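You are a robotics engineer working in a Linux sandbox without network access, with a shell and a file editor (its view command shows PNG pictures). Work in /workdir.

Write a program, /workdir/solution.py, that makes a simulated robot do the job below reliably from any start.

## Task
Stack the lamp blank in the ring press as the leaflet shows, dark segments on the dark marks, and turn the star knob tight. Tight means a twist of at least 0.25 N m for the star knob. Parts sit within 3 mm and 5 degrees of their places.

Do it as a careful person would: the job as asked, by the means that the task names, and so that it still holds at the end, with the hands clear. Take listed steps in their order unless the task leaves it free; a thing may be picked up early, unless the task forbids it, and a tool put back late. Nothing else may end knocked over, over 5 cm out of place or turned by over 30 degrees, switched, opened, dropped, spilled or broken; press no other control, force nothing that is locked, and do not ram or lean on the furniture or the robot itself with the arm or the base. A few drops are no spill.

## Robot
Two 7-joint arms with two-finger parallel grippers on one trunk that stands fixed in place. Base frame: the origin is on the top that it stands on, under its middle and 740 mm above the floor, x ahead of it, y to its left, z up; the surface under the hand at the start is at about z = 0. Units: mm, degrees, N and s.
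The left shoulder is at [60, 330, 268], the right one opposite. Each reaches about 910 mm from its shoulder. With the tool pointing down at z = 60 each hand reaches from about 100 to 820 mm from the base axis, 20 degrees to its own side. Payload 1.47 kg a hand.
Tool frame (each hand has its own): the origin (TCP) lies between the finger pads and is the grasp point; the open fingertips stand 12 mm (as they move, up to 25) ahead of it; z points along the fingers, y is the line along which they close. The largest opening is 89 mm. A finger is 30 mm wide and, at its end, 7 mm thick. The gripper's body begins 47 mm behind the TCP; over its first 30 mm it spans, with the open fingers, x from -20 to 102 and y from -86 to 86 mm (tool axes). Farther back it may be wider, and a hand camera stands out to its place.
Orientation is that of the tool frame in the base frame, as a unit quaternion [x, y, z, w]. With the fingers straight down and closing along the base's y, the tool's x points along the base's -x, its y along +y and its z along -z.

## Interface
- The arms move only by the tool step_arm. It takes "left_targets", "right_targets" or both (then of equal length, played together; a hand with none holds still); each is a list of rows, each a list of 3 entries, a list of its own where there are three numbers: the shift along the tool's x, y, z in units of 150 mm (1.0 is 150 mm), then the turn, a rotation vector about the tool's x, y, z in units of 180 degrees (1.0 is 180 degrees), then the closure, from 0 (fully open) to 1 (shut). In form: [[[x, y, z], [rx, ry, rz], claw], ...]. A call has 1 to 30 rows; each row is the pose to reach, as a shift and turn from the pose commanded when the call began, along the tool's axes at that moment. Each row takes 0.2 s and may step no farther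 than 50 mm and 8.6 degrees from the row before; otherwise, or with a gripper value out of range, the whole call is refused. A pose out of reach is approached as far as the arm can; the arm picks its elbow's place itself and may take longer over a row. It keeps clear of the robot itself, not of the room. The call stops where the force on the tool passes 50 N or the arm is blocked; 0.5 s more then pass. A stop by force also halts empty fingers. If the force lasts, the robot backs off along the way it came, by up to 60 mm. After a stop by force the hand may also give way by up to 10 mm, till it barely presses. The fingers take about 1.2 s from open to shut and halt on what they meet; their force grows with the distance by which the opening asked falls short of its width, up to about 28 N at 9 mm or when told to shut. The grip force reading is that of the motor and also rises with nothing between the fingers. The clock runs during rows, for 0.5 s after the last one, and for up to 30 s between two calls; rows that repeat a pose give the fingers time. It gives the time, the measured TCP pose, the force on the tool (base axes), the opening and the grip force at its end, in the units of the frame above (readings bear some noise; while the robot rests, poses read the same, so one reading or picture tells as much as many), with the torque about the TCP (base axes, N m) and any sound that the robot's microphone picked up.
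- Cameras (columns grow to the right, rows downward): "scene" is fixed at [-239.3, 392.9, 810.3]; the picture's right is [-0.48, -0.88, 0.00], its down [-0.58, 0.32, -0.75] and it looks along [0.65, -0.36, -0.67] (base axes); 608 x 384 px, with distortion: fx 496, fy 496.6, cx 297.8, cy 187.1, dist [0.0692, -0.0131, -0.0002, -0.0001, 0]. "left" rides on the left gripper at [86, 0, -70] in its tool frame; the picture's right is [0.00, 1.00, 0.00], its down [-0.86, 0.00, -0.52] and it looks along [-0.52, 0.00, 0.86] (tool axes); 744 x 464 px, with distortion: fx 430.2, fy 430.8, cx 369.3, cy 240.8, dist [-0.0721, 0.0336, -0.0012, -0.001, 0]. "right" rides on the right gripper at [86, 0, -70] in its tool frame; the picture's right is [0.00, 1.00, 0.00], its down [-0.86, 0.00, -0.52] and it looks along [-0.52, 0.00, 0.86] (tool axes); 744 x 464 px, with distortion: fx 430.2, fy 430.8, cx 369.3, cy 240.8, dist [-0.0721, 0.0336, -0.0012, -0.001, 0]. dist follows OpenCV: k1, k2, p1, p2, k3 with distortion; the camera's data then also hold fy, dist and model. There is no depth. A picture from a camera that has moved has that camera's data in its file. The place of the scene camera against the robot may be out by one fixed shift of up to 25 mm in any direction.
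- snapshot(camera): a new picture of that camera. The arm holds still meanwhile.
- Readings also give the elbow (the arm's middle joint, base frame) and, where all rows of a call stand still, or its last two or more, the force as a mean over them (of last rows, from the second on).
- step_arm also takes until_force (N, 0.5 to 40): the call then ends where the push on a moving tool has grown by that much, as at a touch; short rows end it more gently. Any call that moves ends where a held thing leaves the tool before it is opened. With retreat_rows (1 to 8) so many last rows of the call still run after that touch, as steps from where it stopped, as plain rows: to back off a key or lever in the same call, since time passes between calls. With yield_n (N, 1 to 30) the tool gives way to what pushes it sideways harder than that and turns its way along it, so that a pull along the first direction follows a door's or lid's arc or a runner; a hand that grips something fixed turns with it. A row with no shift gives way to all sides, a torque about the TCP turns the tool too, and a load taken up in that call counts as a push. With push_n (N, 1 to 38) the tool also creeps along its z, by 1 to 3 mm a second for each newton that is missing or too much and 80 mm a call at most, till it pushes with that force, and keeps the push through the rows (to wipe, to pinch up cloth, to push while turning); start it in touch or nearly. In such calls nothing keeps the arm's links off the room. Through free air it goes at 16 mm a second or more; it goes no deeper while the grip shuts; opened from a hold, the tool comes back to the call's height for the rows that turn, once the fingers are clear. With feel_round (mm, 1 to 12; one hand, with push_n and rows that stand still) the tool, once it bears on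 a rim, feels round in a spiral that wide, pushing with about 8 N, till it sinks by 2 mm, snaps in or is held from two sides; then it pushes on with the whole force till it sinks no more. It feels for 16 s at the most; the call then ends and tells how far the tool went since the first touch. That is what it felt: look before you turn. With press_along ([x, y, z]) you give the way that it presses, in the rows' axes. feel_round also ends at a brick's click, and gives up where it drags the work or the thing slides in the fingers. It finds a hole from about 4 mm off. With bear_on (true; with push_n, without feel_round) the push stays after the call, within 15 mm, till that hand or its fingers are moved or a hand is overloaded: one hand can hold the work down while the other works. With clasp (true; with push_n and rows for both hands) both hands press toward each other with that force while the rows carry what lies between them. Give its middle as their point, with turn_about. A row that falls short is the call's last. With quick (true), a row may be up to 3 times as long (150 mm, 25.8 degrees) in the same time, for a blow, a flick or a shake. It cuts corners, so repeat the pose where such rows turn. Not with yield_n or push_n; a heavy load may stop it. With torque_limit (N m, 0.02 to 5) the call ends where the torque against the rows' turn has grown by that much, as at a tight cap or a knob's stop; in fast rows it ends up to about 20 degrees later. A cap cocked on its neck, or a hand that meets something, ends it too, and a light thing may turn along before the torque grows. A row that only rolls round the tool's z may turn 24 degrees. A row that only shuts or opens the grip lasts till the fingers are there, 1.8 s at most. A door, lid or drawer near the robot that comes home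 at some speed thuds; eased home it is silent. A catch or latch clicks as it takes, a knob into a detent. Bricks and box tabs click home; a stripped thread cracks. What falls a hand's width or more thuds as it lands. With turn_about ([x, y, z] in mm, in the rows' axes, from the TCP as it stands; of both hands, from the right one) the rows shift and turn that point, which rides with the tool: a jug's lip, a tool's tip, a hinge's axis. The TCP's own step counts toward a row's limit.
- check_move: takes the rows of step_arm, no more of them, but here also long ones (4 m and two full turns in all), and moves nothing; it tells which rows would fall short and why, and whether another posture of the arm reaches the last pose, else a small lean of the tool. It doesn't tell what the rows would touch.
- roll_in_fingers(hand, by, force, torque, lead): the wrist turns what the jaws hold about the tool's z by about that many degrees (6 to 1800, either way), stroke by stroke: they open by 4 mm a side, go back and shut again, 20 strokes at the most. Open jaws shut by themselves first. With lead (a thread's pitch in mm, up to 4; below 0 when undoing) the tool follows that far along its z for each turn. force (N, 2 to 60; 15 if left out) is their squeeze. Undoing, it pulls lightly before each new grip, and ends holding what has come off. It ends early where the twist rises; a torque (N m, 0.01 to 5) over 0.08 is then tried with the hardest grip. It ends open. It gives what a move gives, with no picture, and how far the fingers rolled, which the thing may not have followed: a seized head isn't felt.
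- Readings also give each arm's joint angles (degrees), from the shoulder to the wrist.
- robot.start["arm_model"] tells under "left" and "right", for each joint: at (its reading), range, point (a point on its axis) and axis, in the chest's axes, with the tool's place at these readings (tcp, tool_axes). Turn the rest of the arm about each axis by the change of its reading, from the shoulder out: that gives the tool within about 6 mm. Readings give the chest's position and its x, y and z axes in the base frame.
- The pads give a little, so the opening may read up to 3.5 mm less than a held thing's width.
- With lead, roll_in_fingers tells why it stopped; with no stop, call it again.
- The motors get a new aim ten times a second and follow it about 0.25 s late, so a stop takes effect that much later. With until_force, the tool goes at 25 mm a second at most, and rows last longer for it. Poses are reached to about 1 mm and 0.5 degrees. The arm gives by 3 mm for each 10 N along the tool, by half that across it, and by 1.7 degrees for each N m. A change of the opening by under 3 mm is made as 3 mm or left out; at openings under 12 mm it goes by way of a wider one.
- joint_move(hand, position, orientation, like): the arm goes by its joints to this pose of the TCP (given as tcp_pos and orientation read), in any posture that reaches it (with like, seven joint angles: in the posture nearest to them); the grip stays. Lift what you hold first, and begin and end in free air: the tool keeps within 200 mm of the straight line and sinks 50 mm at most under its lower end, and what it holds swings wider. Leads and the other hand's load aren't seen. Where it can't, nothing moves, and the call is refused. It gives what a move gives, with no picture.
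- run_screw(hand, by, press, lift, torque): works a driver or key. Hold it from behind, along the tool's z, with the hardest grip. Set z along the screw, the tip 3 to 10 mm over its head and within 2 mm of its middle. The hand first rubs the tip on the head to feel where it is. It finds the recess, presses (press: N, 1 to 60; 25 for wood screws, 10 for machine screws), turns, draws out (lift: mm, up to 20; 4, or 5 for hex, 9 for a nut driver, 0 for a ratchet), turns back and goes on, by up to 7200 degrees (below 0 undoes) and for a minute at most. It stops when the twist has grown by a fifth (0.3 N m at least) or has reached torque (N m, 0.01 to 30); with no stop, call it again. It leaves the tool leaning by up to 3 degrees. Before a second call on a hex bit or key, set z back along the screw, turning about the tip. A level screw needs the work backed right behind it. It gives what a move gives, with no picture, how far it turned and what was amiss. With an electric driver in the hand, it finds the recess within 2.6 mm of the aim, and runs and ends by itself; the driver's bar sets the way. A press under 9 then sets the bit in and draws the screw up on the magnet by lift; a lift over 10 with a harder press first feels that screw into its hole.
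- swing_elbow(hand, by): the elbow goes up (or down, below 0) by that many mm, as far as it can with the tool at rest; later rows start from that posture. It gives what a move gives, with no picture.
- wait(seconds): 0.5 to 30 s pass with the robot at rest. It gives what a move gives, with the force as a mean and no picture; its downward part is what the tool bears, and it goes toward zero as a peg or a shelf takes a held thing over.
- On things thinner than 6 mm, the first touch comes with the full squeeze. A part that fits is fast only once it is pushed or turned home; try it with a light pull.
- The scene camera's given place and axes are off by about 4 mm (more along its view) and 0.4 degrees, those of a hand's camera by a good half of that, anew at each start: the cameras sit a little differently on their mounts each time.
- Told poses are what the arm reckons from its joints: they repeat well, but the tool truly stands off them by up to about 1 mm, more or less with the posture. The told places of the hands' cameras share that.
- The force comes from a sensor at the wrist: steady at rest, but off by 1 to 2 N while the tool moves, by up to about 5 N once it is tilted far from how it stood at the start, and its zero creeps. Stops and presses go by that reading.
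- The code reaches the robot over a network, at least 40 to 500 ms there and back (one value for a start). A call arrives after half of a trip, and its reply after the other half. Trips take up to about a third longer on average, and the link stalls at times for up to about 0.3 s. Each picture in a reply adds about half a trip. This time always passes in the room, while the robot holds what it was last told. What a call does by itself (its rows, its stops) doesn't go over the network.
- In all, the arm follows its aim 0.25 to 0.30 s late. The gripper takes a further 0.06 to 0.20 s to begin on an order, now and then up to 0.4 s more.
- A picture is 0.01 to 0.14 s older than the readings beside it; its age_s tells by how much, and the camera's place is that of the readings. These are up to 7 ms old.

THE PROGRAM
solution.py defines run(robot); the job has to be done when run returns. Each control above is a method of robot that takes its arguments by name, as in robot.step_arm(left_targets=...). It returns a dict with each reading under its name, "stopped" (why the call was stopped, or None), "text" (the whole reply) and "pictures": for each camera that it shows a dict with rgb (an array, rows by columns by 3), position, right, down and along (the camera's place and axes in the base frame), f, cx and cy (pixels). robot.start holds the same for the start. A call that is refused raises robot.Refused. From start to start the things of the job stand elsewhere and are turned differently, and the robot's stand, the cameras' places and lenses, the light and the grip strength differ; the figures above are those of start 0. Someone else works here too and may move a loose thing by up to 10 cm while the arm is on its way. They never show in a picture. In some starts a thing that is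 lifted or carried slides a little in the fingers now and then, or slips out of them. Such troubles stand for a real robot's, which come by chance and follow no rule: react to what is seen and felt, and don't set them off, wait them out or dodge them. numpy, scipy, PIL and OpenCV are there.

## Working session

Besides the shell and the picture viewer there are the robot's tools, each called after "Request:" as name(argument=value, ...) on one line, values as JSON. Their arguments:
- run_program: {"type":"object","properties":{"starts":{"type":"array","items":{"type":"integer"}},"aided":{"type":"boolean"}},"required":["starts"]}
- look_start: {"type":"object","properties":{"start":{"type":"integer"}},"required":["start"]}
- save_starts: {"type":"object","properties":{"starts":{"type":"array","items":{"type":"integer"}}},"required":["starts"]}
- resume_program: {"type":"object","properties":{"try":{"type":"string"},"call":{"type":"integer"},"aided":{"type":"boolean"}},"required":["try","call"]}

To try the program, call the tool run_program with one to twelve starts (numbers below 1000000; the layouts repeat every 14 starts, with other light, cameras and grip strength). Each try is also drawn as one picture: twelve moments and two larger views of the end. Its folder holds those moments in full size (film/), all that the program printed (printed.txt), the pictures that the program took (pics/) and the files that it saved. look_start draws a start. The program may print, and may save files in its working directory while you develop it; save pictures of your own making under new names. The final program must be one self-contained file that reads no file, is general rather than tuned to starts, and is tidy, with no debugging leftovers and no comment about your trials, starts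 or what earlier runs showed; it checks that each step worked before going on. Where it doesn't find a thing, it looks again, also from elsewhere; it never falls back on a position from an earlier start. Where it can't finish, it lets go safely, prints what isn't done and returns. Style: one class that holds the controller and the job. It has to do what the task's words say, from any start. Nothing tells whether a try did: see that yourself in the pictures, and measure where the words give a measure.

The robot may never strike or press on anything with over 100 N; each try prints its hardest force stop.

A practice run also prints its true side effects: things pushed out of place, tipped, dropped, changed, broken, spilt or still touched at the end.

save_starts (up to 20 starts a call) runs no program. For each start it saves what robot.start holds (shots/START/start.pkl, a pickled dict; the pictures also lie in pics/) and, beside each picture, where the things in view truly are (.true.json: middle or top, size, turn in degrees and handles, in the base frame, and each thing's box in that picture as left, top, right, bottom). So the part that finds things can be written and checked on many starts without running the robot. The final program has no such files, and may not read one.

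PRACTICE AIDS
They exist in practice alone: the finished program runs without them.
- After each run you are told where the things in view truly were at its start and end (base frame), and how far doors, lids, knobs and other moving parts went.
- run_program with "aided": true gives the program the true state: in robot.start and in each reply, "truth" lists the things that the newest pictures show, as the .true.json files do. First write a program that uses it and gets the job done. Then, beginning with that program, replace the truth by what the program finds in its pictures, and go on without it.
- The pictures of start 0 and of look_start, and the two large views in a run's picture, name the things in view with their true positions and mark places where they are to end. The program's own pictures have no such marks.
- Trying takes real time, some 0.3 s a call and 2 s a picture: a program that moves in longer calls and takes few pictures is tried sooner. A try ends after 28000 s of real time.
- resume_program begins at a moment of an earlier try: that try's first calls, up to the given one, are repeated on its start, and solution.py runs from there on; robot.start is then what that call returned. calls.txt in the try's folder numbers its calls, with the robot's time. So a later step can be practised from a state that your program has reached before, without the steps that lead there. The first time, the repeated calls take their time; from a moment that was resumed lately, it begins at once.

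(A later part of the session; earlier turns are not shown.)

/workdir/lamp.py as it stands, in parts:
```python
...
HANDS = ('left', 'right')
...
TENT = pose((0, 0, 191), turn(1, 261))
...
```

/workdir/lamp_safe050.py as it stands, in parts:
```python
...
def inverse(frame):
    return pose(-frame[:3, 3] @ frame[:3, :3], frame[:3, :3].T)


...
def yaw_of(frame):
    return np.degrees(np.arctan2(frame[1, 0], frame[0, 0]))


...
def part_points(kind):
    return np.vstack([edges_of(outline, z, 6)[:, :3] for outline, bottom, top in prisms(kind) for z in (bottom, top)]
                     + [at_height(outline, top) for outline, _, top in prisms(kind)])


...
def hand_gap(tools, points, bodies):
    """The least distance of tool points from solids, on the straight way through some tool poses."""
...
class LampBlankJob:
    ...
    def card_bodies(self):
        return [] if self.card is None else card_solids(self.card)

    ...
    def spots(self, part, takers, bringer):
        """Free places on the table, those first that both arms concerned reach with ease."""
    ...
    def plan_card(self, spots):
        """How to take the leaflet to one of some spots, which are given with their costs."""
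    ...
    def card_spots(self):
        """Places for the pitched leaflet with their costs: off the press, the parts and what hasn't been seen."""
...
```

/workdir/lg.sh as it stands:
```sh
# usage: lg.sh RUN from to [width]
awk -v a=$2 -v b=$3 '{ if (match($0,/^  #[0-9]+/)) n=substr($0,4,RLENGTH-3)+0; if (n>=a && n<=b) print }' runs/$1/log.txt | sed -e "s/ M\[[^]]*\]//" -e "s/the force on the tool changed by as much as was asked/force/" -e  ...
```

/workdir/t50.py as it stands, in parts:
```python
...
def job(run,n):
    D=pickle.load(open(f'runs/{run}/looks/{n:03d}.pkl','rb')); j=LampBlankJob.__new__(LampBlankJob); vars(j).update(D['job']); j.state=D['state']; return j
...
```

```bash
cd /workdir; bash lg.sh 050_start197 305 385 210 | grep -v "joint [lr]  dq"; echo; bash lg.sh 050_start211 33 53 210 | grep -v "joint [lr]  dq"
```

```text
  #305 look right by check_hold
 fit_hold change [-0.2 -0.2 -0.2 -0.   0.   0. ] world (40.0,-450.1,62.6 y-135.5 t0.3) true [40.0, -450.0, 76.0] yaw-135 tilt0
 pick -> True [30s]
put_in() real710
 carry_to[None] -> [(150.3,-234.0,98.0 y-135.0 t3.5) (150.3,-234.0,64.0 y-135.0 t3.5) (150.3,-234.0,26.0 y-135.0 t3.5) (152.4,-231.9,26.0 y-135.0 t3.5) (152.4,-231.9,18.0 y-135.0 t3.5)] [8s]
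  #310 t543 step_ r 2  p[ 156.5 -237.3  102. ] F[-3.2 -1.   0.9] op30.0 g25.0  
  #311 look right by check_hold
 fit_hold change [0.1 0.3 0.1 0.  0.  0. ] world (150.0,-234.2,63.8 y-135.0 t3.8) true [150.0, -234.0, 76.0] yaw-135 tilt4
 sight_press[view] -> (195.3,-189.4,0.3 y-90.1)
  #312 t545 step_ r 1  p[ 156.9 -236.6   88.7] F[-3.  -1.   0.9] op30.0 g25.1  
  #313 t546 step_ r 4 {uf7} p[ 157.4 -237.4   74.9] F[-3.1 -0.7  1.3] op30.0 g24.7  
  #314 t550 step_ r 19 {uf3} p[ 157.  -237.7   62.6] F[-2.9 -0.7  1.7] op30.0 g24.8 STOP stopped in row 13: force 
 touch_down[right (157.1,-237.1,63.8 y131.5 t134.9) 3 10.80] -> -1.18 [4s]
  #315 t551 step_ r 6 {uf8} p[ 159.2 -235.2   65.5] F[-2.9 -0.8  1. ] op30.0 g24.7  
  #316 t554 step_ r 12 {uf4.0} p[ 159.1 -235.3   59.8] F[-3.  -0.5  1.2] op30.0 g24.7  right hand out of reach, approached as far as the arm can: row 8 (row 8: the arm would meet the robot's body; short by 3.0 
 touch_down[right (159.2,-235.0,55.3 y131.5 t134.9)] -> 4.50
 seat_segment[(150.7,-233.9,26.3 y-135.1 t3.5) (152.9,-231.8,18.3 y-135.1 t3.5)] -> False [9s]
  #317 t555 step_ r 4  p[ 158.9 -235.2  101.7] F[-3.  -0.8  0.9] op30.0 g24.3  
  #318 t556 step_ r 1  p[ 157.3 -237.   102. ] F[-3.1 -0.8  1.1] op30.0 g25.0  
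  #319 look right by check_hold
 fit_hold change [ 0.  -0.2  0.   0.  -0.  -0. ] world (150.7,-234.0,63.8 y-135.0 t3.7) true [151.0, -234.0, 77.0] yaw-135 tilt4
 sight_press[view] -> (195.0,-189.4,-0.0 y-90.0)
  #320 t558 step_ r 1  p[ 156.4 -237.6   88.1] F[-3.2 -0.5  1.1] op30.0 g24.6  
  #321 t559 step_ r 4 {uf7} p[ 156.9 -236.4   74.9] F[-3.1 -0.7  1.2] op30.0 g25.1  
  #322 t562 step_ r 19 {uf3} p[ 157.3 -236.9   62.5] F[-3.1 -0.6  1.3] op30.0 g25.0  right hand out of reach, approached as far as the arm can: row 14 (row 14: the arm would meet the robot's body; short by 4.0 
 touch_down[right (156.9,-237.0,63.5 y131.5 t134.9) 3 10.80] -> -0.99 [4s]
  #323 t564 step_ r 6 {uf8} p[ 158.4 -235.1   65.5] F[-3.2 -0.3  1.1] op30.0 g25.1  
  #324 t566 step_ r 12 {uf4.0} p[ 159.  -234.8   59.5] F[-3.  -0.6  0.9] op30.0 g24.6  right hand out of reach, approached as far as the arm can: row 8 (row 8: the arm would meet the robot's body; short by 3.0 
 touch_down[right (159.0,-234.9,55.2 y131.5 t134.9)] -> 4.30
 seat_segment[(150.5,-233.9,26.0 y-135.0 t3.5) (152.6,-231.8,18.0 y-135.0 t3.5)] -> False [9s]
  #325 t568 step_ r 4  p[ 159.  -235.   101.9] F[-3.1 -0.9  1.2] op30.0 g25.0  
  #326 t568 step_ r 1  p[ 157.1 -236.2  101.5] F[-2.8 -0.6  1.3] op30.0 g24.8  
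  #327 look right by check_hold
 fit_hold change [-0.1 -0.1 -0.1  0.   0.  -0. ] world (150.6,-233.3,63.3 y-135.1 t3.6) true [151.0, -233.0, 76.0] yaw-135 tilt4
 sight_press[view] -> (195.1,-189.4,0.3 y-90.0)
  #328 t570 step_ r 1  p[ 156.9 -237.7   88.9] F[-2.7 -0.6  1.1] op30.0 g24.9  
  #329 t572 step_ r 4 {uf7} p[ 156.8 -236.5   74.6] F[-2.9 -0.2  0.9] op30.0 g24.8  
  #330 t575 step_ r 19 {uf3} p[ 157.8 -236.7   62.9] F[-3.1 -0.8  1.3] op30.0 g24.7  right hand out of reach, approached as far as the arm can: row 14 (row 14: the arm would meet the robot's body; short by 3.0 
 touch_down[right (157.0,-236.9,63.8 y131.5 t134.9) 3 10.80] -> -0.87 [4s]
  #331 t577 step_ r 6 {uf8} p[ 157.9 -234.9   65.4] F[-3.1 -0.6  1.2] op30.0 g24.8  
  #332 t579 step_ r 12 {uf4.0} p[ 158.9 -235.    58.7] F[-3.  -0.5  1. ] op30.0 g25.1  right hand out of reach, approached as far as the arm can: row 9 (row 9: the arm would meet the robot's body; short by 3.0 
 touch_down[right (159.1,-234.8,55.6 y131.5 t134.9)] -> 3.10
 seat_segment[(150.6,-234.0,26.3 y-135.0 t3.5) (152.7,-231.8,18.3 y-135.0 t3.5)] -> False [9s]
  #333 t581 step_ r 4  p[ 158.8 -234.7  101.4] F[-2.9 -0.4  0.9] op30.0 g24.3  
  #334 t582 step_ r 2  p[ 157.  -237.3  137.1] F[-2.6 -0.5  1.3] op30.0 g24.7  
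 put_in -> None [51s]
 carry_to[(210.0,60.0,0.0 y0.0)] -> [(210.0,60.0,62.0 y-0.0) (210.0,60.0,0.0 y-0.0)] [19s]
  #347 look right by check_hold
 fit_hold change [ 0.   0.4  0.   0.  -0.  -0. ] world (209.3,60.1,62.8 y-0.0 t0.2) true [210.0, 59.0, 76.0] yaw0 tilt0
  #348 t603 step_ r 13 {uf8.0} p[209.6  66.5  49. ] F[ 1.6  2.  -0.7] op30.0 g25.1  
  #349 t606 step_ r 23 {uf4.0} p[209.7  66.6  38.5] F[2.  2.1 0.4] op30.0 g25.4 STOP stopped in row 11: force 
 touch_down[right (209.5,66.6,38.4 y-90.1 t135.2)] -> 0.11 [6s]
  #350 t607 step_ r 1  p[209.7  66.6  38.5] F[ 1.7  1.9 -0.3] op42.0 g0.1  
  #351 t609 step_ r 6  p[209.7  66.  101.4] F[ 1.9  2.2 -0.6] op42.0 g0.1  
=== state 351 stack 7 loose 7 unseen 333
 plan -> plan[right pale segment(209.5,60.0,0.0 y-0.1) lean36 w30.0 play18 c187 spotNone] [4s]
pick(plan[right pale segment(209.5,60.0,0.0 y-0.1) lean36 w30.0 play18 c187 spotNone]) real793
  #352 t611 step_ r 1  p[209.8  66.1 101.2] F[ 2.   2.4 -0.5] op48.0 g0.0  
  #354 look right by pick
  upd pale segment(209.4,59.6,-0.0 y-0.1) by 0.4 true [210.0, 59.0, 13.0] yaw0 tilt0
  #355 t614 step_ r 1  p[210.1  67.   79.5] F[ 1.4  1.7 -0.7] op48.0 g0.0  
  #356 t616 step_ r 11 {uf6} p[209.1  66.9  39.8] F[ 1.4  1.8 -0.5] op48.0 g0.0  
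  #357 t618 step_ r 1  p[209.1  67.   39.7] F[1.3 1.8 0. ] op30.0 g25.3  
  #358 t620 step_ r 6  p[209.3  66.8 100.5] F[ 1.7  1.7 -0.8] op30.0 g24.7  
  #359 look right by check_hold
 fit_hold change [-0.2 -0.1 -0.2 -0.  -0.   0. ] world (209.5,59.5,60.9 y-0.0 t0.2) true [210.0, 59.0, 74.0] yaw0 tilt0
 pick -> True [10s]
put_in() real803
 carry_to[None] -> [(150.4,-234.0,98.0 y-135.0 t3.5) (150.4,-234.0,64.0 y-135.0 t3.5) (150.4,-234.0,26.0 y-135.0 t3.5) (152.5,-231.9,26.0 y-135.0 t3.5) (152.5,-231.9,18.0 y-135.0 t3.5)] [22s]
  #372 t640 step_ r 2  p[ 156.7 -237.7  103.1] F[-2.4 -0.5  1. ] op30.0 g24.9  
  #373 look right by check_hold
 fit_hold change [ 0.  0.  0.  0. -0. -0.] world (149.8,-234.3,63.5 y-135.1 t3.5) true [150.0, -234.0, 76.0] yaw-135 tilt4
 sight_press[view] -> (194.7,-189.4,0.4 y-90.0)
  #374 t642 step_ r 1  p[ 158.  -237.    89.7] F[-2.5 -0.6  1. ] op30.0 g25.0  
  #375 t644 step_ r 4 {uf7} p[ 156.7 -236.7   76.8] F[-2.6 -0.3  0.9] op30.0 g24.5  
  #376 t647 step_ r 19 {uf3} p[ 157.2 -237.    63.4] F[-1.9 -0.3  1.5] op30.0 g24.8 STOP stopped in row 13: force 
 touch_down[right (157.0,-237.3,65.3 y132.4 t143.8) 3 10.80] -> -1.86 [4s]
  #377 t649 step_ r 6 {uf8} p[ 158.4 -235.7   66.4] F[-2.6 -0.4  0.7] op30.0 g25.0  
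  #378 t651 step_ r 12 {uf4.0} p[ 159.2 -234.9   58.7] F[-2.4 -0.5  1.5] op30.0 g24.8 STOP stopped in row 9: force 
 touch_down[right (159.1,-235.1,56.1 y132.4 t143.8)] -> 2.60
 seat_segment[(150.1,-233.9,26.4 y-135.0 t3.5) (152.3,-231.8,18.4 y-135.0 t3.5)] -> True [9s]
  #379 t652 step_ r 1  p[ 159.3 -234.9   58.6] F[-2.4 -0.4  1. ] op42.0 g0.0  
  #380 t654 step_ r 4  p[ 159.7 -235.   103.2] F[-2.5 -0.3  0.9] op42.0 g0.1  
  #381 look right by leave_seated
  #382 t655 step_ r 2  p[ 156.4 -238.   138.5] F[-2.2 -0.4  1. ] op42.0 g0.1  
 lies_at True share0.98 n61 off1.4 (135.2,-189.8,18.0 y-180.0) true [135.0, -189.0, 31.0] yaw-180 tilt0
 lies_at True share1.00 n62 off1.0 (195.4,-130.2,18.0 y90.0) true [194.0, -130.0, 31.0] yaw90 tilt0
 lies_at False share1.00 n11 off0.0 (255.2,-189.8,18.0 y0.0) true [254.0, -190.0, 31.0] yaw0 tilt0
 lies_at False share0.97 n28 off0.7 (195.1,-249.6,18.0 y-90.0) true [195.0, -249.0, 31.0] yaw-90 tilt0
 lies_at True share1.00 n39 off0.7 (237.3,-147.0,18.0 y45.0) true [237.0, -148.0, 31.0] yaw45 tilt0
 lies_at False share0.00 n0 off0.0 (237.3,-231.9,18.0 y-45.0) true [237.0, -232.0, 31.0] yaw-45 tilt0
 lies_at True share1.00 n62 off1.1 (152.4,-147.0,18.0 y135.0) true [152.0, -147.0, 31.0] yaw135 tilt0
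 lies_at True share1.00 n62 off0.6 (152.5,-231.9,18.0 y-135.0) true [153.0, -232.0, 31.0] yaw-135 tilt0

 carry_to[None] -> [(105.8,-190.9,98.0 y180.0) (127.8,-190.9,64.0 y180.0) (127.8,-190.9,26.0 y180.0) (133.8,-190.9,26.0 y180.0) (133.8,-190.9,18.0 y180.0)] [12s]
  #34 t60 step_ l 2  p[ 126.9 -182.2  102.3] F[ 0.6  0.5 -2.2] op30.0 g28.3  
  #35 look left by check_hold
 fit_hold change [ 0.4 -0.3  0.4 -0.   0.   0. ] world (126.7,-190.5,62.7 y179.9 t0.6) true [128.0, -192.0, 78.0] yaw-180 tilt0
 sight_press[view] -> (193.6,-188.1,-2.9 y-89.8)
  #36 t62 step_ l 1  p[ 128.1 -181.    88. ] F[ 0.9  0.3 -0.2] op30.0 g27.8  
  #37 t63 step_ l 4 {uf7} p[ 127.6 -179.6   72.8] F[ 1.2 -0.1  0. ] op30.0 g28.0  
  #38 t66 step_ l 19 {uf3} p[ 127.6 -179.5   64.4] F[0.9 0.2 0.7] op30.0 g28.1 STOP stopped in row 10: force 
 touch_down[left (127.4,-179.6,61.9 y-89.8 t144.0) 3 10.80] -> 2.46 [3s]
  #39 t68 step_ l 7 {uf8} p[ 132.6 -179.7   67.5] F[ 0.9  0.  -0.1] op30.0 g27.3  
  #40 t70 step_ l 12 {uf4.0} p[ 133.7 -180.    63.8] F[ 1.3 -0.4  0.4] op30.0 g27.6 STOP stopped in row 6: force 
 touch_down[left (133.4,-179.6,57.1 y-89.8 t144.0)] -> 6.70
  #41 t88 step_ l 5 {'push_n': 8, 'feel_round': 3} p[ 135.6 -184.    56.3] F[-6.3  2.6  9.4] op30.0 g28.3  the left tool went since the first touch: [0.8, -3.4, -1.2]
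 seat_segment[(127.6,-188.2,23.1 y-179.8) (133.6,-188.2,15.1 y-179.8)] -> True [26s]
  #42 t90 step_ l 1  p[ 135.6 -183.8   56.3] F[ 0.7 -0.2  0.1] op42.0 g0.0  
  #43 t91 step_ l 4  p[ 142.  -183.8   98.2] F[ 1.3 -0.4 -0.4] op42.0 g0.0  
  #44 look left by leave_seated
  #45 t93 step_ l 3  p[ 104.8 -182.8  137.3] F[ 0.4 -0.4  0.5] op42.0 g0.0  
 lies_at False share0.61 n38 off2.1 (133.6,-188.0,18.0 y180.0) true [136.0, -192.0, 31.0] yaw-180 tilt0
  #48 look left by look_from
 lies_at False share0.61 n38 off2.1 (133.6,-188.0,18.0 y180.0) true [136.0, -192.0, 31.0] yaw-180 tilt0
 lies_at False share0.89 n55 off4.3 (133.6,-188.0,18.0 y180.0) true [136.0, -192.0, 31.0] yaw-180 tilt0
  #51 look left by look_from
 lies_at False share0.61 n38 off2.1 (133.6,-188.0,18.0 y180.0) true [136.0, -192.0, 31.0] yaw-180 tilt0
 lies_at False share0.89 n55 off4.3 (133.6,-188.0,18.0 y180.0) true [136.0, -192.0, 31.0] yaw-180 tilt0
 lies_at False share0.97 n35 off4.5 (133.6,-188.0,18.0 y180.0) true [136.0, -192.0, 31.0] yaw-180 tilt0
 find_stray dark segment views3 score 0.46 (133.9,-191.4,18.3 y179.0 t2.7) c [ 134.5 -191.7   31.3] true [136.0, -192.0, 31.0] yaw-180 tilt0
 examine[dark segment [view view view]] -> dark segment(133.9,-191.4,18.3 y179.0 t2.7) [10s]
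 note[dark segment(133.9,-191.4,18.3 y179.0 t2.7)] -> None
 leave_seated[(133.6,-188.0,18.0 y180.0) 102.30 (106.1,-182.6,137.2 y-90.2 t144.0)] -> None [29s]
 put_in -> None [70s]
=== state 51 stack 0 loose 14 unseen 365
 plan -> plan[left dark segment(133.9,-191.4,18.3 y179.0 t2.7) lean38 w30 play9 c197 spot(210.0,60.0,0.0 y0.0)] [17s]
pick(plan[left dark segment(133.9,-191.4,18.3 y179.0 t2.7) lean38 w30 play9 c197 spot(210.0,60.0,0.0 y0.0)]) real197
  #52 t119 step_ l 1  p[ 208. -171.  195.] F[0.1 0.1 0.2] op38.9 g0.1  
```

```bash
cd /workdir; bash lg.sh 050_start157 329 362 210 | grep -v "joint [lr]  dq"; sed -n 264,284p src/g_work.py
```

```text
  #330 look left by look_from
 lies_at False share1.00 n13 off1.4 (350.2,55.9,18.0 y179.9) true [350.0, 55.0, 31.0] yaw-180 tilt0
 lies_at True share1.00 n62 off1.1 (350.2,55.9,18.0 y179.9) true [350.0, 55.0, 31.0] yaw-180 tilt0
 lies_at False share1.00 n28 off1.2 (409.8,-4.2,18.0 y-90.1) true [410.0, -5.0, 31.0] yaw-91 tilt0
 lies_at True share1.00 n62 off0.8 (409.8,-4.2,18.0 y-90.1) true [410.0, -5.0, 31.0] yaw-91 tilt0
 lies_at False share0.00 n0 off0.0 (367.6,13.2,18.0 y-135.1) true [368.0, 12.0, 31.0] yaw-135 tilt0
 lies_at True share1.00 n62 off0.6 (367.6,13.2,18.0 y-135.1) true [368.0, 12.0, 31.0] yaw-135 tilt0
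 leave_seated[(452.3,12.7,18.0 y-45.1) 102.90 (467.5,-11.5,137.3 y44.8 t144.1)] -> None [14s]
 put_in -> None [37s]
=== state 330 stack 8 loose 6 unseen 353
 plan -> None [15s]
 suspect[[630.4 -58.5  -0. ] 170] -> None
 forget[shoulder disc(630.4,-58.5,-0.0 y2.4)] -> None
search(shoulder disc) real785
  #333 look right by look_from
  new shoulder disc(628.8,-57.5,-0.0 y1.7) true [630.0, -58.0, 18.0] yaw-115 tilt0
 search -> None [12s]
=== state 333 stack 8 loose 6 unseen 372
 plan -> plan[right shoulder disc(628.8,-57.5,-0.0 y1.7) lean41 w53.0 play18 c47 spotNone] [3s]
pick(plan[right shoulder disc(628.8,-57.5,-0.0 y1.7) lean41 w53.0 play18 c47 spotNone]) real800
  #334 t642 step_ r 1  p[570.6 -20.3 228.3] F[ 0.4 -0.4  0.5] op70.8 g0.1  
  #339 look right by pick
  upd shoulder disc(628.6,-56.3,-0.0 y-5.7) by 1.2 true [630.0, -58.0, 18.0] yaw-115 tilt0
  #340 t652 step_ r 1  p[623.9 -54.2  85.9] F[ 0.3 -0.2  0.7] op70.8 g0.1  
  #341 t655 step_ r 11 {uf6} p[623.6 -54.   45.2] F[ 0.4 -0.3  0.6] op70.8 g0.1  
  #342 t657 step_ r 1  p[623.6 -54.3  45.3] F[ 0.5 -0.3  0.5] op52.0 g21.3  
  #343 t659 step_ r 6  p[623.8 -53.8 108.6] F[ 0.5 -0.6 -1.5] op51.1 g19.9  
  #344 look right by check_hold
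 fit_hold change [ 0.5  0.1  0.5 -0.   0.  -0. ] world (629.3,-56.4,63.2 y-117.5 t0.5) true [626.0, -55.0, 81.0] yaw-109 tilt31
 pick -> True [18s]
put_in() real819
 carry_to[None] -> [(409.9,55.3,205.5 y-160.1) (409.9,55.3,180.5 y-160.1) (409.9,55.3,44.0 y-160.1)] [9s]
  #349 t668 step_ r 2  p[408.3  60.  224.6] F[ 0.9 -0.4 -1.3] op50.8 g19.1  
  #350 look right by check_hold
 fit_hold change [ 0.1  0.2  0.1 -0.   0.  -0. ] world (410.0,54.5,179.2 y-160.2 t0.3) true [409.0, 58.0, 196.0] yaw-151 tilt31
  #351 t670 step_ r 1  p[407.5  61.  213.6] F[ 0.3 -0.5 -0.8] op50.8 g18.6  
  #352 t672 step_ r 14 {uf3} p[407.9  60.8 212.2] F[ 0.4 -0.3 -1.2] op50.8 g17.8 STOP stopped in row 3: force 
  #353 t678 step_ r 5 {'push_n': 8, 'feel_round': 4} p[407.6  58.2 198.2] F[1.  0.2 0.9] op50.0 g17.7 STOP stopped in row 5: it sank and bears again, or is held from two sides the right tool went since the firs
 find_rod[(409.9,55.3,44.0 y-160.1) 5] -> True [10s]
  #354 t680 step_ r 25 {uf8.0} p[407.6  58.2 198.1] F[0.7 0.2 0.7] op50.0 g17.1 STOP stopped in row 3: force 
 touch_down[right (407.6,58.2,89.4 y-71.3 t137.4)] -> 108.72
  #355 t700 step_ r 5 {'push_n': 8, 'feel_round': 2} p[407.3  61.2 117.9] F[ 0.7 -0.7 -1.5] op50.4 g17.7  the right tool went since the first touch: [-0.4, 3.3, -80.2]
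  #356 t701 step_ r 5 {uf8.0} p[407.6  61.5 100.2] F[ 0.4 -0.3 -1.3] op50.4 g17.4  
  #357 t705 step_ r 12 {uf4.0} p[407.2  61.3  88.7] F[ 0.3 -0.2  1. ] op50.0 g17.8 STOP stopped in row 12: force 
 touch_down[right (407.3,61.2,89.4 y-70.4 t140.4)] -> -0.68 [5s]
 thread_on[(409.9,55.3,44.0 y-160.1)] -> True [38s]
  #358 t706 step_ r 1  p[407.2  61.3  88.7] F[ 0.3 -0.2  0.4] op64.8 g0.0  
  #359 t709 step_ r 12  p[407.5  61.5 224.8] F[ 0.5 -0.3  0.3] op64.8 g0.0  
  #360 t710 step_ r 2  p[408.4  61.  251.3] F[ 0.2 -0.3  0.4] op64.8 g0.1  
 leave_seated[(409.9,55.3,44.0 y-160.1) 224.60 (408.1,61.7,251.7 y-69.9 t138.9)] -> None [3s]
 put_in -> None [53s]
=== state 360 stack 9 loose 5 unseen 363
 plan -> plan[right large ring(120.6,59.7,0.0 y-0.4) lean50 w58.0 play18 c71 spotNone] [7s]
pick(plan[right large ring(120.6,59.7,0.0 y-0.4) lean50 w58.0 play18 c71 spotNone]) real879
  #361 t714 step_ r 1  p[408.3  61.2 251.3] F[ 0.4 -0.1  0.4] op76.0 g0.0  

    def lose(self, load, opening=60):
        """Notes that the part which a hand should hold is astray near it; the next few looks are for that part."""
        self.held, self.astray, self.lost_at = None, 4, self.tool(load.hand) @ load.frame
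        self.suspect(self.lost_at[:3, 3], 200)
        self.set_jaws(load.hand, opening)

    def sight_press(self, view):
        """The press as a near view shows it, which is what counts for a part seen in the same view.
        The mean of these sightings becomes the press's known place."""
        mask = mask_without(view, press_solids(self.press)[2:])
        blank_part([view], [mask], self.held.kind, self.tool(self.held.hand) @ self.held.frame, 6)
        for part in self.stack:
            blank_part([view], [mask], part.kind, part.frame, 5)
        frame, share, count = fit_edges([view], [mask], press_edges(), self.press, ON_TABLE_NEAR, (8, 6, 4, 3, 2, 2))
        if share < 0.5 or count < 25:
            return self.press
        self.sightings.append(frame[:2, 3])
        self.press = flat_pose(*np.median(self.sightings, 0), yaw_of(self.press))
        return frame
```

```bash
cd /workdir; cat > t56.py <<'E'
from t50 import *
for run,n in (('050_start157',333),('050_start143',None),('050_start199',None),('049_start185',None)):
    if n is None:
        n=[int(f[-7:-4]) for f in sorted(glob.glob(f'runs/{run}/states/*.pkl'))][0]
    j=job(run,n); j.trail={h:[] for h in HANDS}
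    print(run,n,(j.card@inverse(TENT))[:3,3],[(p.kind[:2],p.frame[:2,3],round(hand_gap([p.frame],part_points(p.kind),j.card_bodies()))) for p in j.loose if p.frame[0,3]>550])
    t=time.time(); spots=j.card_spots(); plan=j.plan_card(spots); print(len(spots),[(s[:2,3],round(yaw_of(s)),round(c)) for s,c in spots[:4]],f'{time.time()-t:.0f}s')
    if plan:
        k=plan.put.index[plan.put.cost.argmin()]; print('  ',plan.hand,plan.total.round(),spots[k][0][:2,3],yaw_of(spots[k][0]),spots[k][1])
E
timeout 500 python3 t56.py; grep -h "find_card" runs/050_start{157,143,199}/log.txt | cut -c1-200
```

```text
050_start157 333 [ 715. -239.    8.] [('st', array([683., 103.]), 20)]
170 [(array([ 379., -215.]), 90, 448), (array([ 379., -425.]), -90, 448), (array([ 409., -215.]), 90, 472), (array([ 409., -425.]), -90, 472)] 8s
   left 641.0 [ 709. -245.] 180.0 502.57508997485286
050_start143 56 [ 783. -246.    1.] [('da', array([806., 263.]), 20), ('da', array([683., 337.]), 20), ('da', array([588., 152.]), 20), ('st', array([683., 102.]), 20), ('da', array([840.,  78.]), 20)]
290 [(array([ 979., -245.]), 0, 291), (array([ 769., -245.]), 180, 292), (array([ 949., -245.]), 0, 349), (array([ 739., -245.]), 180, 351)] 12s
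   left 436.0 [ 769. -245.] 180.0 292.3447768197338
050_start199 38 [ 739. -246.    1.] [('da', array([840.,  76.]), 20), ('da', array([807., 261.]), 20), ('da', array([684., 335.]), 20), ('da', array([590., 151.]), 20), ('st', array([684., 101.]), 20)]
216 [(array([ 949., -247.]), 0, 383), (array([ 739., -247.]), 180, 385), (array([ 919., -247.]), 0, 444), (array([ 709., -246.]), 180, 445)] 8s
   left 464.0 [ 739. -247.] 180.0 384.5637568596363
049_start185 43 [ 707. -245.    7.] [('da', array([841.,  78.]), 20), ('da', array([805., 263.]), 20), ('da', array([682., 338.]), 20), ('da', array([589., 154.]), 20), ('st', array([683., 104.]), 20)]
174 [(array([ 380., -215.]), 90, 447), (array([ 380., -425.]), -90, 447), (array([ 410., -215.]), 90, 473), (array([ 410., -425.]), -90, 473)] 8s
   left 604.0 [ 710. -245.] 180.0 517.1405393026812
 find_card 8 (509.2,-41.5,22.5 y174.7 t5.8) was None [631.5 -52.3  85.5] true [633.0, -52.0, 87.0] yaw-95 tilt104
 find_card 2 (740.1,-252.0,7.6 y-170.8 t3.0) was (713.3,-255.8,23.7 y-179.1 t3.3) [ 854.2 -237.4   83.7] true [855.0, -237.0, 84.0] yaw-81 tilt99
 find_card 2 (748.7,-246.4,8.5 y-169.3 t2.8) was (715.5,-252.9,21.8 y-178.9 t2.2) [ 862.4 -228.5   84.4] true [863.0, -228.0, 84.0] yaw-79 tilt99
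 find_card 2 (714.5,-238.9,7.9 y179.7 t3.1) was (710.0,-245.3,17.3 y180.0 t0.7) [ 829.5 -243.4   83.9] true [830.0, -243.0, 84.0] yaw-90 tilt99
 find_card 2 (552.8,-39.3,16.3 y175.3 t3.6) was (528.6,-44.8,36.9 y174.5 t4.4) [672.7 -48.6  83.9] true [674.0, -50.0, 84.0] yaw-95 tilt103
 find_card 2 (556.5,-53.8,16.1 y-174.3 t3.5) was (511.7,-45.9,31.7 y174.8 t5.7) [676.  -41.4  83.8] true [677.0, -43.0, 84.0] yaw-85 tilt103
 find_card 2 (524.6,-47.1,16.0 y175.1 t3.7) was (500.5,-39.2,24.1 y168.2 t5.5) [644.5 -56.4  83.5] true [645.0, -59.0, 84.0] yaw-95 tilt103
 find_card 8 (509.0,-40.9,21.2 y175.0 t5.1) was None [630.5 -51.   85.7] true [633.0, -52.0, 87.0] yaw-95 tilt104
 find_card 2 (805.8,-252.3,0.3 y-170.7 t0.8) was (772.7,-246.3,3.6 y-179.4 t0.7) [ 919.5 -234.5   76.3] true [921.0, -236.0, 76.0] yaw-81 tilt99
 find_card 2 (783.4,-246.1,1.0 y-177.0 t0.5) was (771.5,-248.6,6.6 y-179.4 t1.6) [ 898.7 -240.5   76.5] true [901.0, -242.0, 76.0] yaw-87 tilt99
 find_card 2 (578.3,-48.2,0.5 y-175.6 t0.4) was (528.3,-43.1,28.2 y175.4 t4.9) [693.2 -39.4  76.2] true [695.0, -43.0, 76.0] yaw-85 tilt99
 find_card 2 (510.2,-46.7,18.6 y174.9 t5.6) was (494.6,-41.6,33.6 y169.7 t5.6) [632.3 -55.8  82.2] true [635.0, -57.0, 87.0] yaw-95 tilt104
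 find_card 8 (508.8,-41.6,24.1 y174.6 t5.6) was None [630.8 -52.7  87.4] true [633.0, -52.0, 87.0] yaw-95 tilt104
 find_card 2 (738.9,-246.3,0.7 y-180.0 t0.4) was (738.2,-248.2,1.0 y179.8 t0.5) [ 854.5 -246.7   76.1] true [857.0, -247.0, 76.0] yaw-90 tilt99
 find_card 2 (532.8,-40.3,17.2 y174.1 t3.6) was (527.3,-42.3,23.0 y174.6 t4.6) [652.4 -52.7  84.8] true [654.0, -52.0, 84.0] yaw-96 tilt103
```

```bash
cd /workdir; sed -n '/^def find_table/,/^def table_mask/p' src/d_find.py; grep -n "def side_solids" -A14 src/*.py | head -40; python3 - <<'E'
from t50 import *
for run,n in (('050_start157',333),('050_start143',56),('050_start199',38),('049_start185',43)):
    j=job(run,n); print(j.sides,j.press[:2,3],yaw_of(j.press))
E
```

```text
def find_table(views, masks, press):
    """For each of the press's four sides, how far off the table ends and whether a wall may stand there."""
    images, step, sides = [tones(view.rgb)[1] for view in views], 3.0, []
    distances = np.arange(150, 1100, step)
    for k in range(4):
        x, y = np.meshgrid(distances, np.arange(-600, 601, 6.0))
        warm, count = mosaic(views, images, masks, carry(press @ flat_pose(0, 0, 90 * k), np.stack([x, y, 0 * x], -1)))
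        usable = (count[:, :-6] > 0) & (count[:, 6:] > 0) & (np.abs(warm[:, :-6]) < 0.05)
        rises = (usable & (warm[:, 6:] - warm[:, :-6] > 0.05)).sum(0)
        edges = np.flatnonzero((rises > 0.55 * usable.sum(0)) & (rises >= 10))
        if len(edges):
            index = int(np.mean(edges[edges < edges[0] + 8])) + 3
            band = np.s_[usable[:, index - 3], index + 5:index + 50]
            beyond = warm[band][count[band] > 0]
            sides.append((distances[index], len(beyond) < 400 or np.percentile(beyond, 35) > 0.15))
        else:
            sides.append((distances[np.flatnonzero(usable.sum(0) >= 20).max(initial=0) + 6], True))
    return sides


def side_solids(press, sides):
    """Thick slabs beyond the table's edges: the walls, and where there is none, room for low furniture."""
    return [solid(press @ flat_pose(0, 0, 90 * k) @ pose((distance + (502 if wall else 600), 0, 0)),
                  (500, 3000, 3000 if wall else 100)) for k, (distance, wall) in enumerate(sides)]


def inside_table(press, sides, points):
    """How far inside the table's edges points lie."""
    local = carry(inverse(press), points)
    return np.min([distance - local @ turn(2, 90 * k)[:, 0] for k, (distance, _) in enumerate(sides)], 0)


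def wood_image(view):
    """1 where a view shows wood, 0 where it shows the grey table."""
    bright, warm = tones(view.rgb)
    return ramp(warm + 0.08 * ramp(bright, 1.3, 1.7), 0.07, 0.15)


def stencil(view, kind, frame, step, half):
    """A part's silhouette as a view shows it on the level of its top, on a square grid round the part."""
    out, top, eye = np.zeros((2 * half + 1,) * 2, np.uint8), frame[2, 3] + KINDS[kind].height, view.frame[:3, 3]
    for outline, bottom, upper in prisms(kind):
        rims = [carry(frame, at_height(outline, z)) for z in (bottom, upper)]
        rims = [(eye + (rim - eye) * (top - eye[2]) / (rim[:, 2:] - eye[2]) - frame[:3, 3])[:, :2] for rim in rims]
        for share in np.linspace(0, 1, 5):
            corners = (rims[0] * share + rims[1] * (1 - share)) / step + half
            cv2.fillPoly(out, [np.round(corners * 16).astype(np.int32)], 1, shift=4)
    return out


def match_part(view, image, mask, kind, near, slack):
    """The best place of a part's silhouette in a view's part image, within slack of a flat pose."""
    size = norm(prisms(kind)[0][0]).max() + 38
    step = size / 45
    centre = flat_pose(*near[:2, 3], z=near[2, 3])
    points = level_grid(centre, size + slack, step, near[2, 3] + KINDS[kind].height)
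    pixels = project(view, points)
    patch = (sample(image, pixels) - 0.5) * sample(mask, pixels)
    best = (-1, near)
    for yaw in range(0, 360, 15) if 'segment' in kind else (0,):
        inside = stencil(view, kind, centre @ flat_pose(0, 0, yaw), step, 45)
        around = cv2.dilate(inside, cv2.getStructuringElement(cv2.MORPH_ELLIPSE, (9, 9))) - inside
        rim = inside - cv2.erode(inside, np.ones((7, 7), np.uint8))
        pattern = (inside / inside.sum() + rim / rim.sum()) / 2 - around / around.sum()
        _, score, _, (column, row) = cv2.minMaxLoc(cv2.matchTemplate(patch, pattern.astype(np.float32), cv2.TM_CCORR))
        if score > best[0]:
            best = (score, flat_pose(*points[row + 45, column + 45, :2], yaw, near[2, 3]))
    return best


def top_colour(views, masks, kind, frame):
    """The middle colour of a part's top, or None where no view shows it."""
    outline, _, top = prisms(kind)[0 if kind == 'shoulder disc' else -1]
    points = carry(frame, np.vstack([at_height(outline * share, top) for share in (0.55, 0.7, 0.8)]))
    colours = np.vstack([sample(view.rgb, project(view, points))[sample(mask, project(view, points)) > 0]
                         for view, mask in zip(views, masks)])
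    return np.median(colours, 0) if len(colours) >= len(points) / 2 else None


def hues(rgb):
    """Brightness, yellowness and the redness that goes beyond it."""
    red, green, blue = np.moveaxis(rgb, -1, 0)
    yellowness = (green - blue) / (green + blue + 0.08)
    return np.stack([rgb.mean(-1), yellowness, (red - green) / (red + green + 0.08) - 0.6 * yellowness], -1)


def colour_miss(kind, rgb):
    """How far colours lie outside those of a kind of part."""
    found = hues(rgb)
    return np.abs(found - found.clip(*np.transpose(KINDS[kind].colour))) @ (0.1, 1, 1)


def colour_fits(kind, colour):
    return colour is not None and colour_miss(kind, colour) == 0


def footprint(view, z, step):
    """A grid on the level z over what a view shows, as far as that is near enough to be of use."""
    height, width = view.clear.shape
    rim = on_level(view, [(x, y) for x in (0, width / 2, width) for y in (0, height)], z)[:, :2]
    rim = np.clip(rim, view.frame[:2, 3] - 750, view.frame[:2, 3] + 750)
    return level_grid(flat_pose(*(rim.min(0) + rim.max(0)) / 2), np.ptp(rim, axis=0).max() / 2, step, z)


def ring_mean(image, inner, outer, step):
    line = np.arange(-int(outer / step), int(outer / step) + 1) * step
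    radius = np.hypot(*np.meshgrid(line, line))
    ring = ((radius >= inner) & (radius <= outer)).astype(np.float32)
    return cv2.filter2D(image, -1, ring / ring.sum())


def spot_guesses(view, mask, kind, z=0.0):
    """Places of the washer by its dark hole, or of the knob by the orange dot on black."""
    step, points = 2.0, footprint(view, z + KINDS[kind].height, 2.0)
    pixels = project(view, points)
    bright, warm = tones(sample(view.rgb, pixels))
    seen = ring_mean(sample(mask, pixels).astype(np.float32), 0, 12, step) > 0.9
    if kind == 'washer':
        face = ring_mean(bright, 8, 14, step)
        uneven = np.sqrt(np.abs(ring_mean(bright ** 2, 8, 14, step) - face ** 2))
        score = (face - ring_mean(bright, 0, 3, step) - 2 * uneven) / (face + 0.1) * (ring_mean(warm, 8, 14, step) < 0.16)
    else:
        score = 1.5 * (ring_mean(warm, 0, 5, step) - ring_mean(warm, 10, 17, step)) * (ring_mean(bright, 10, 17, step) < 1.2)
    score = (score * seen).astype(np.float32)
    peaks = np.argwhere((score > 0.17) & (score == cv2.dilate(score, np.ones((15, 15), np.uint8))))
    peaks = sorted(peaks, key=lambda peak: -score[tuple(peak)])[:4]
    return [[(kind, flat_pose(*points[tuple(peak)][:2], yaw, z)) for yaw in ((0,) if kind == 'washer' else (0, 15, 30, 45))]
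            for peak in peaks]


def blob_guesses(view, image, mask, kinds):
    """For each patch of wood in a view, the kinds whose colour and silhouette it has, with their places."""
    patches = cv2.morphologyEx((image > 0.5).astype(np.uint8) * mask, cv2.MORPH_OPEN, np.ones((5, 5), np.uint8))
    guesses = []
    for outline in cv2.findContours(patches, cv2.RETR_EXTERNAL, cv2.CHAIN_APPROX_SIMPLE)[0]:
        rim = on_level(view, outline[:, 0], 15)[:, :2].astype(np.float32)
        centre, radius = cv2.minEnclosingCircle(rim)
        if cv2.contourArea(rim) < 600 or radius > 220:
            continue
        matches = []
        for kind in kinds:
            size = norm(prisms(kind)[0][0]).max()
            if radius > 0.7 * size:
                score, frame = match_part(view, image, mask, kind, flat_pose(*centre), abs(radius - size) + 12)
                if score > 0.45 and colour_fits(kind, top_colour([view], [mask], kind, frame)):
                    matches.append((score, kind, frame))
        guesses.append([(kind, frame) for score, kind, frame in matches if score > max(matches)[0] - 0.15])
    return guesses


def confirm(views, masks, guesses, known=None):
    """The best of some guesses at one thing once they are fitted to all views, or None if none holds.
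    Where the thing is known to lie, its colour doesn't count."""
    fits = []
    for kind, frame in guesses:
        near = min(norm(view.frame[:3, 3] - frame[:3, 3]) for view in views) < 280
        frame, share, count = fit_edges(views, masks, part_edges(kind), frame, reaches=(11, 8) * int(near) + (5, 4, 3, 2, 2))
        expected = known is not None and apart(frame, known) < 6
        if share > 0.5 and count > 25 and (expected or colour_fits(kind, top_colour(views, masks, kind, frame))):
            fits.append(Record(kind=kind, frame=frame, share=share, count=count))
    return max(fits, key=lambda fit: fit.share, default=None)


def find_parts(views, masks):
    """All parts that lie flat on the table in the unmasked regions of the views."""
    parts, masks = [], [mask.copy() for mask in masks]
    for view, mask in zip(views, masks):
        image, known = wood_image(view), -1
        while known < len(parts):
            known = len(parts)
            for guesses in (blob_guesses(view, image, mask, WOODEN) + spot_guesses(view, mask, 'washer')
                            + spot_guesses(view, mask, 'star knob')):
                part = confirm(views, masks, guesses)
                if part and all(apart(part.frame, other.frame) > 28 for other in parts):
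                    parts.append(part)
                    blank_part(views, masks, part.kind, part.frame)
    return parts


def blank_part(views, masks, kind, frame, rim=2):
    for view, mask in zip(views, masks):
        for outline, bottom, top in prisms(kind):
            blank_out(view, mask, carry(frame, np.vstack([at_height(outline, bottom), at_height(outline, top)])), rim)


def share_shown(view, mask, kind, frame):
    """How much of a part's top lies in a view's mask."""
    outline, _, top = prisms(kind)[0 if kind == 'shoulder disc' else -1]
    points = np.vstack([at_height(outline * share, top) for share in (0.4, 0.7, 1.0)])
    return (sample(mask, project(view, carry(frame, points))) > 0).mean()


def find_again(view, mask, part):
    """A known part near the place where it was last seen, or None."""
    guesses = [(part.kind, part.frame)]
    if part.kind in WOODEN:
        guesses.append((part.kind, match_part(view, wood_image(view), mask, part.kind, part.frame, 16)[1]))
    else:
        guesses += [guess for group in spot_guesses(view, mask, part.kind) for guess in group
                    if apart(guess[1], part.frame) < 20]
    return confirm([view], [mask], guesses, part.frame)


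def lies_at(view, mask, kind, seat):
    """Whether a view shows a part's top edges where they are when it lies in a seat."""
    outline, _, top = prisms(kind)[-1]
    frame, share, count = fit_edges([view], [mask], edges_of(outline, top, 2.5), seat, (3, 3, 0.3, 1e-3, 1e-3, 4),
                                    (6, 4, 3, 2, 2), faint=True)
    return share > 0.62 and count > 30 and apart(frame, seat) < 3


def ridge_images(view):
    """For eight directions in a view, where the colour steps sharply across that direction, even in shadow."""
    logs, ridges = np.log(view.rgb + 0.05), []
    slope_x, slope_y = cv2.Sobel(logs, -1, 1, 0) / 8, cv2.Sobel(logs, -1, 0, 1) / 8
    across, down = np.meshgrid(np.arange(-6, 7), np.arange(-6, 7))
    for x, y in circle(1, 16)[:8]:
        line = np.exp(-((across * x + down * y) / 0.7) ** 2 - ((across * y - down * x) / 4) ** 2)
        step = norm(cv2.filter2D(float(x) * slope_x + float(y) * slope_y, -1, line / line.sum()))
        ridges.append(ramp(step / (cv2.GaussianBlur(step, (0, 0), 2.5) + 0.006), 0.7, 1.35))
    return np.array(ridges)


def ridge_scores(view, ridges, edges, frames):
    """For each of some poses of a shape, how much of its edges lies on ridges that run the same way."""
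    pixels = project(view, np.einsum('fij,nj->fni', frames[:, :3, :3], edges[:, :3]) + frames[:, None, :3, 3])
    middle = frames[len(frames) // 2]
    along = project(view, carry(middle, edges[:, :3] + edges[:, 3:6])) - project(view, carry(middle, edges[:, :3]))
    direction = np.round(np.arctan2(-along[:, 0], along[:, 1]) / (np.pi / 8)).astype(int) % 8
    return sum(sample(ridges[k], pixels[:, direction == k]).sum(1) for k in set(direction)) / len(edges)


def fit_hold(view, kind, in_tool):
    """A held part's pose in tool axes, or None; between the pads it can only have slid and swivelled."""
    outline, _, top = prisms(kind)[-1]
    if kind == 'star knob':  # Its top is chamfered, and its brass nut stands out a little.
        edges = [edges_of(0.965 * outline, top, 2.5), edges_of(circle(7.2, 16), top + 0.8, 2)]
    else:
        edges = [edges_of(outline, top, 2.5)]
        edges += [edges_of(circle(HOLE_RADIUS, 16), z, 3) for z in (0, top) if 'segment' not in kind]
    centre = carry(in_tool, (0, 0, top / 2))
    sight = centre - CAMERA_PLACE
    pivot = pose(centre, turn(1, np.degrees(np.arctan2(sight[0], sight[2]))))
    edges, ridges = carry_edges(inverse(pivot) @ in_tool, np.vstack(edges)), ridge_images(view)
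    changes = np.stack(np.meshgrid(np.arange(-12, 12.1, 0.4), np.arange(-8, 18.1, 1), np.arange(-24, 24.1, 3)), -1).reshape(-1, 3)
    frames = np.tile(np.eye(4), (len(changes), 1, 1))
    frames[:, :3, :3], frames[:, 0, 3], frames[:, 2, 3] = turn(1, changes[:, 2]), changes[:, 0], changes[:, 1]
    frames = view.tool @ pivot @ frames
    wide = [cv2.dilate(ridge, np.ones((3, 3), np.uint8)) for ridge in ridges]
    scores = ridge_scores(view, wide, edges, frames) - 0.03 * norm(changes / (3, 6, 8))
    fits = []
    for spread in [HELD_FAST] + [HELD_LOOSELY] * 5:
        index = np.argmin(norm(changes)) if spread is HELD_FAST else np.argmax(scores)
        frame = fit_edges([view], [np.ones_like(view.clear)], edges, frames[index], spread, (4, 3, 2, 2), faint=True)[0]
        change = inverse(view.tool @ pivot) @ frame
        doubt = 0.03 * norm([change[0, 3] / 3, change[2, 3] / 6, tilt_of(change) / 8]) + 0.16 * (spread is HELD_LOOSELY)
        change[2, 3] *= spread is HELD_LOOSELY
        fits.append((ridge_scores(view, ridges, edges, frame[None])[0] - doubt, pivot @ change @ inverse(pivot) @ in_tool))
        if spread is HELD_LOOSELY:
            scores[norm((changes - changes[index]) / (1, 2.5, 7)) < 1] = -1
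    score, frame = max(fits, key=lambda fit: fit[0])
    return frame if score > 0.3 else None


def table_mask(view, mask, press, sides):
src/d_find.py:80:def side_solids(press, sides):
src/d_find.py-81-    """Thick slabs beyond the table's edges: the walls, and where there is none, room for low furniture."""
src/d_find.py-82-    return [solid(press @ flat_pose(0, 0, 90 * k) @ pose((distance + (502 if wall else 600), 0, 0)),
src/d_find.py-83-                  (500, 3000, 3000 if wall else 100)) for k, (distance, wall) in enumerate(sides)]
src/d_find.py-84-
src/d_find.py-85-
src/d_find.py-86-def inside_table(press, sides, points):
src/d_find.py-87-    """How far inside the table's edges points lie."""
src/d_find.py-88-    local = carry(inverse(press), points)
src/d_find.py-89-    return np.min([distance - local @ turn(2, 90 * k)[:, 0] for k, (distance, _) in enumerate(sides)], 0)
src/d_find.py-90-
src/d_find.py-91-
src/d_find.py-92-def wood_image(view):
src/d_find.py-93-    """1 where a view shows wood, 0 where it shows the grey table."""
src/d_find.py-94-    bright, warm = tones(view.rgb)
[(np.float64(570.0), True), (np.float64(360.0), np.False_), (np.float64(651.0), np.False_), (np.float64(540.0), np.True_)] [410.  55.] -0.11915027476886071
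[(np.float64(648.0), np.True_), (np.float64(360.0), np.False_), (np.float64(654.0), np.False_), (np.float64(537.0), np.True_)] [409.  56.] -0.1116184525132837
[(np.float64(612.0), True), (np.float64(363.0), np.False_), (np.float64(654.0), np.False_), (np.float64(537.0), np.True_)] [410.  54.] -0.16971557660049882
[(np.float64(585.0), True), (np.float64(360.0), np.False_), (np.float64(654.0), np.False_), (np.float64(540.0), np.True_)] [410.  55.] 0.029525433102655037
```

```bash
cd /workdir; awk 'length>124{print FILENAME":"FNR": "$0}' src/*.py; awk 'length>120' lamp.py | wc -l
```

```text
src/c_fit.py:38:     rows = [(x, side * opening / 2, tip - 2.6, 1, 0, 0, 0, -side, 0, *dark, 0) for side in (1, -1) for x in range(-11, 12, 2)]
src/c_fit.py:39:     rows += [(15, side * (opening / 2 + y), tip - 1.5, 0, 1, 0, 0, 0, 1, *dark, 0) for side in (1, -1) for y in np.linspace(3, 6, 8)]
src/c_fit.py:123:         inner, outer = (sample(shade, project(view, tips[:, :3] + side * tips[:, 6:9] - some[:, None])) for side in (-0.7, 0.7))
src/d_find.py:182:         score = 1.5 * (ring_mean(warm, 0, 5, step) - ring_mean(warm, 10, 17, step)) * (ring_mean(bright, 10, 17, step) < 1.2)
src/d_find.py:216:         frame, share, count = fit_edges(views, masks, part_edges(kind), frame, reaches=(11, 8) * int(near) + (5, 4, 3, 2, 2))
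src/d_find.py:304:     changes = np.stack(np.meshgrid(np.arange(-12, 12.1, 0.4), np.arange(-8, 18.1, 1), np.arange(-24, 24.1, 3)), -1).reshape(-1, 3)
src/d_find.py:383:     doubled *= counts * ramp(step, 0.015, 0.05) * ramp(step / (cv2.GaussianBlur(step, (0, 0), 3) + 1e-3), 0.9, 1.4) / (step ** 2 + 1e-9)
src/d_find.py:426:     heights, sharp = relief(blocks, centre, half), [stray_clues(view, mask, kind, blocks) for view, mask in zip(views, masks)]
src/d_find.py:457:             steps = random.normal(size=(12, kept, 6)) * (0.8, 0.8, 0.8, 2.5, 2.5, 2.5) * blur * np.linspace(0, 1, 12)[:, None, None]
src/e_plan.py:272:         grips += [make_grip(kind, *hold, lean, depth) for hold in holds for lean, depth in ((-48, 20), (-89, 20), (150, 51.5))]
src/f_job.py:93:             return splits > 0 and self.swing(hand, (start + joints) / 2, splits - 1) and self.swing(hand, joints, splits - 1)
src/f_job.py:105:             pieces = max(np.abs((end - start) / (40, 30, 40, 40, 60, 50, 150)).max(), norm(np.diff(tcp, axis=0)).sum() / 260)
src/f_job.py:193:         return placed(PRESS_PRISMS, self.press) + [block for part in parts for block in placed(prisms(part.kind), part.frame)]
src/f_job.py:199:         return [(wall, 24) for wall in side_solids(self.press, self.sides)] + [(body, 18) for body in fixed] + [(CEILING, 0)]
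src/f_job.py:305:         options = self.approaches(load.hand, [[frame @ inverse(load.frame) for frame in way] for way in ways], load.width + 2,
src/f_job.py:315:         corners = np.vstack([box_corners(*box) for box in finger_boxes(grip.width) + finger_boxes(grip.width + 18) + BODY_BOXES])
src/f_job.py:326:             tolls = [60 * abs(tool[2, 1]) + 150 * ('segment' in part.kind and turn_between(tool, part.frame @ grip.tool) > 90)
src/f_job.py:337:         choices = [Record(pick=pick, put=put, first=TRAVEL_COST * joint_distance(pick.joints, self.joints(pick.hand))[:, None],
src/f_job.py:338:                           cost=pick.cost[:, None] + put.cost + TRAVEL_COST * joint_distance(pick.joints[:, None], put.joints))
src/f_job.py:379:             onward = self.best_plan(((self.plan_grip(hand, there, grip), put) for hand, grip, put in puts), least + 130 + 2 * k)
src/f_job.py:380:             plan = onward and self.best_plan((pick, self.plan_put(load_of(pick.hand, part.kind, pick.grip), spot)) for pick in picks)
src/f_job.py:392:         room = np.min([gap_to(body, points) for body in bodies] + [inside_table(self.press, self.sides, points) - 40], 0) - size
src/f_job.py:418:                 put = self.approaches(hand, ways, CARD_JAWS, bodies, card_solids(inverse(grip.tool)), [cost for _, cost in spots])
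src/f_job.py:419:                 pairs.append((Record(**vars(pick), hand=hand, part=Record(kind='leaflet'), grip=grip, put=put, ways=ways), put))
src/f_job.py:434:             spots += [(flat_pose(*point[:2], yaw), cost) for point, cost, gap in zip(inside, costs, room.min(1)) if gap > 15]
src/g_work.py:75:                 part.seen_from, part.seen_in = min(norm(view.frame[:3, 3] - part.frame[:3, 3]) for view in views), views[0].told
src/g_work.py:158:             part.frame = min(like_poses(part, 360), key=lambda like: (tilt_of(like) // 60, turn_between(like, self.lost_at)))
src/g_work.py:177:             return [part for part in segments if not any(lies_at(*seen, part.kind, part.frame) for seen in zip(views, masks))]
src/g_work.py:193:                 sights = np.array([carry(tools[k], CAMERA_PLACE + np.outer(range(90, 331, 40), CAMERA_AXIS)) for k in options.index])
src/g_work.py:196:                 plans.append(((options.cost + TRAVEL_COST * joint_distance(options.joints, self.joints(hand))).min(), hand, options))
src/g_work.py:298:         outside, inside = (raised(frame, seat[2, 3] - frame[2, 3]) @ inverse(self.held.frame) for frame in (over_fence, seat))
src/g_work.py:458:         self.loose.append(Record(kind=held.kind, frame=flat_pose(*frame[:2, 3], yaw_of(frame)), seen_from=300, seen_in=None))
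src/g_work.py:525:             aim = shifted(spot, share * (aim - lies)[:3, 3] * (1, 1, 0)) @ flat_pose(0, 0, share * wrap(yaw_of(aim) - yaw_of(lies)))
65
```

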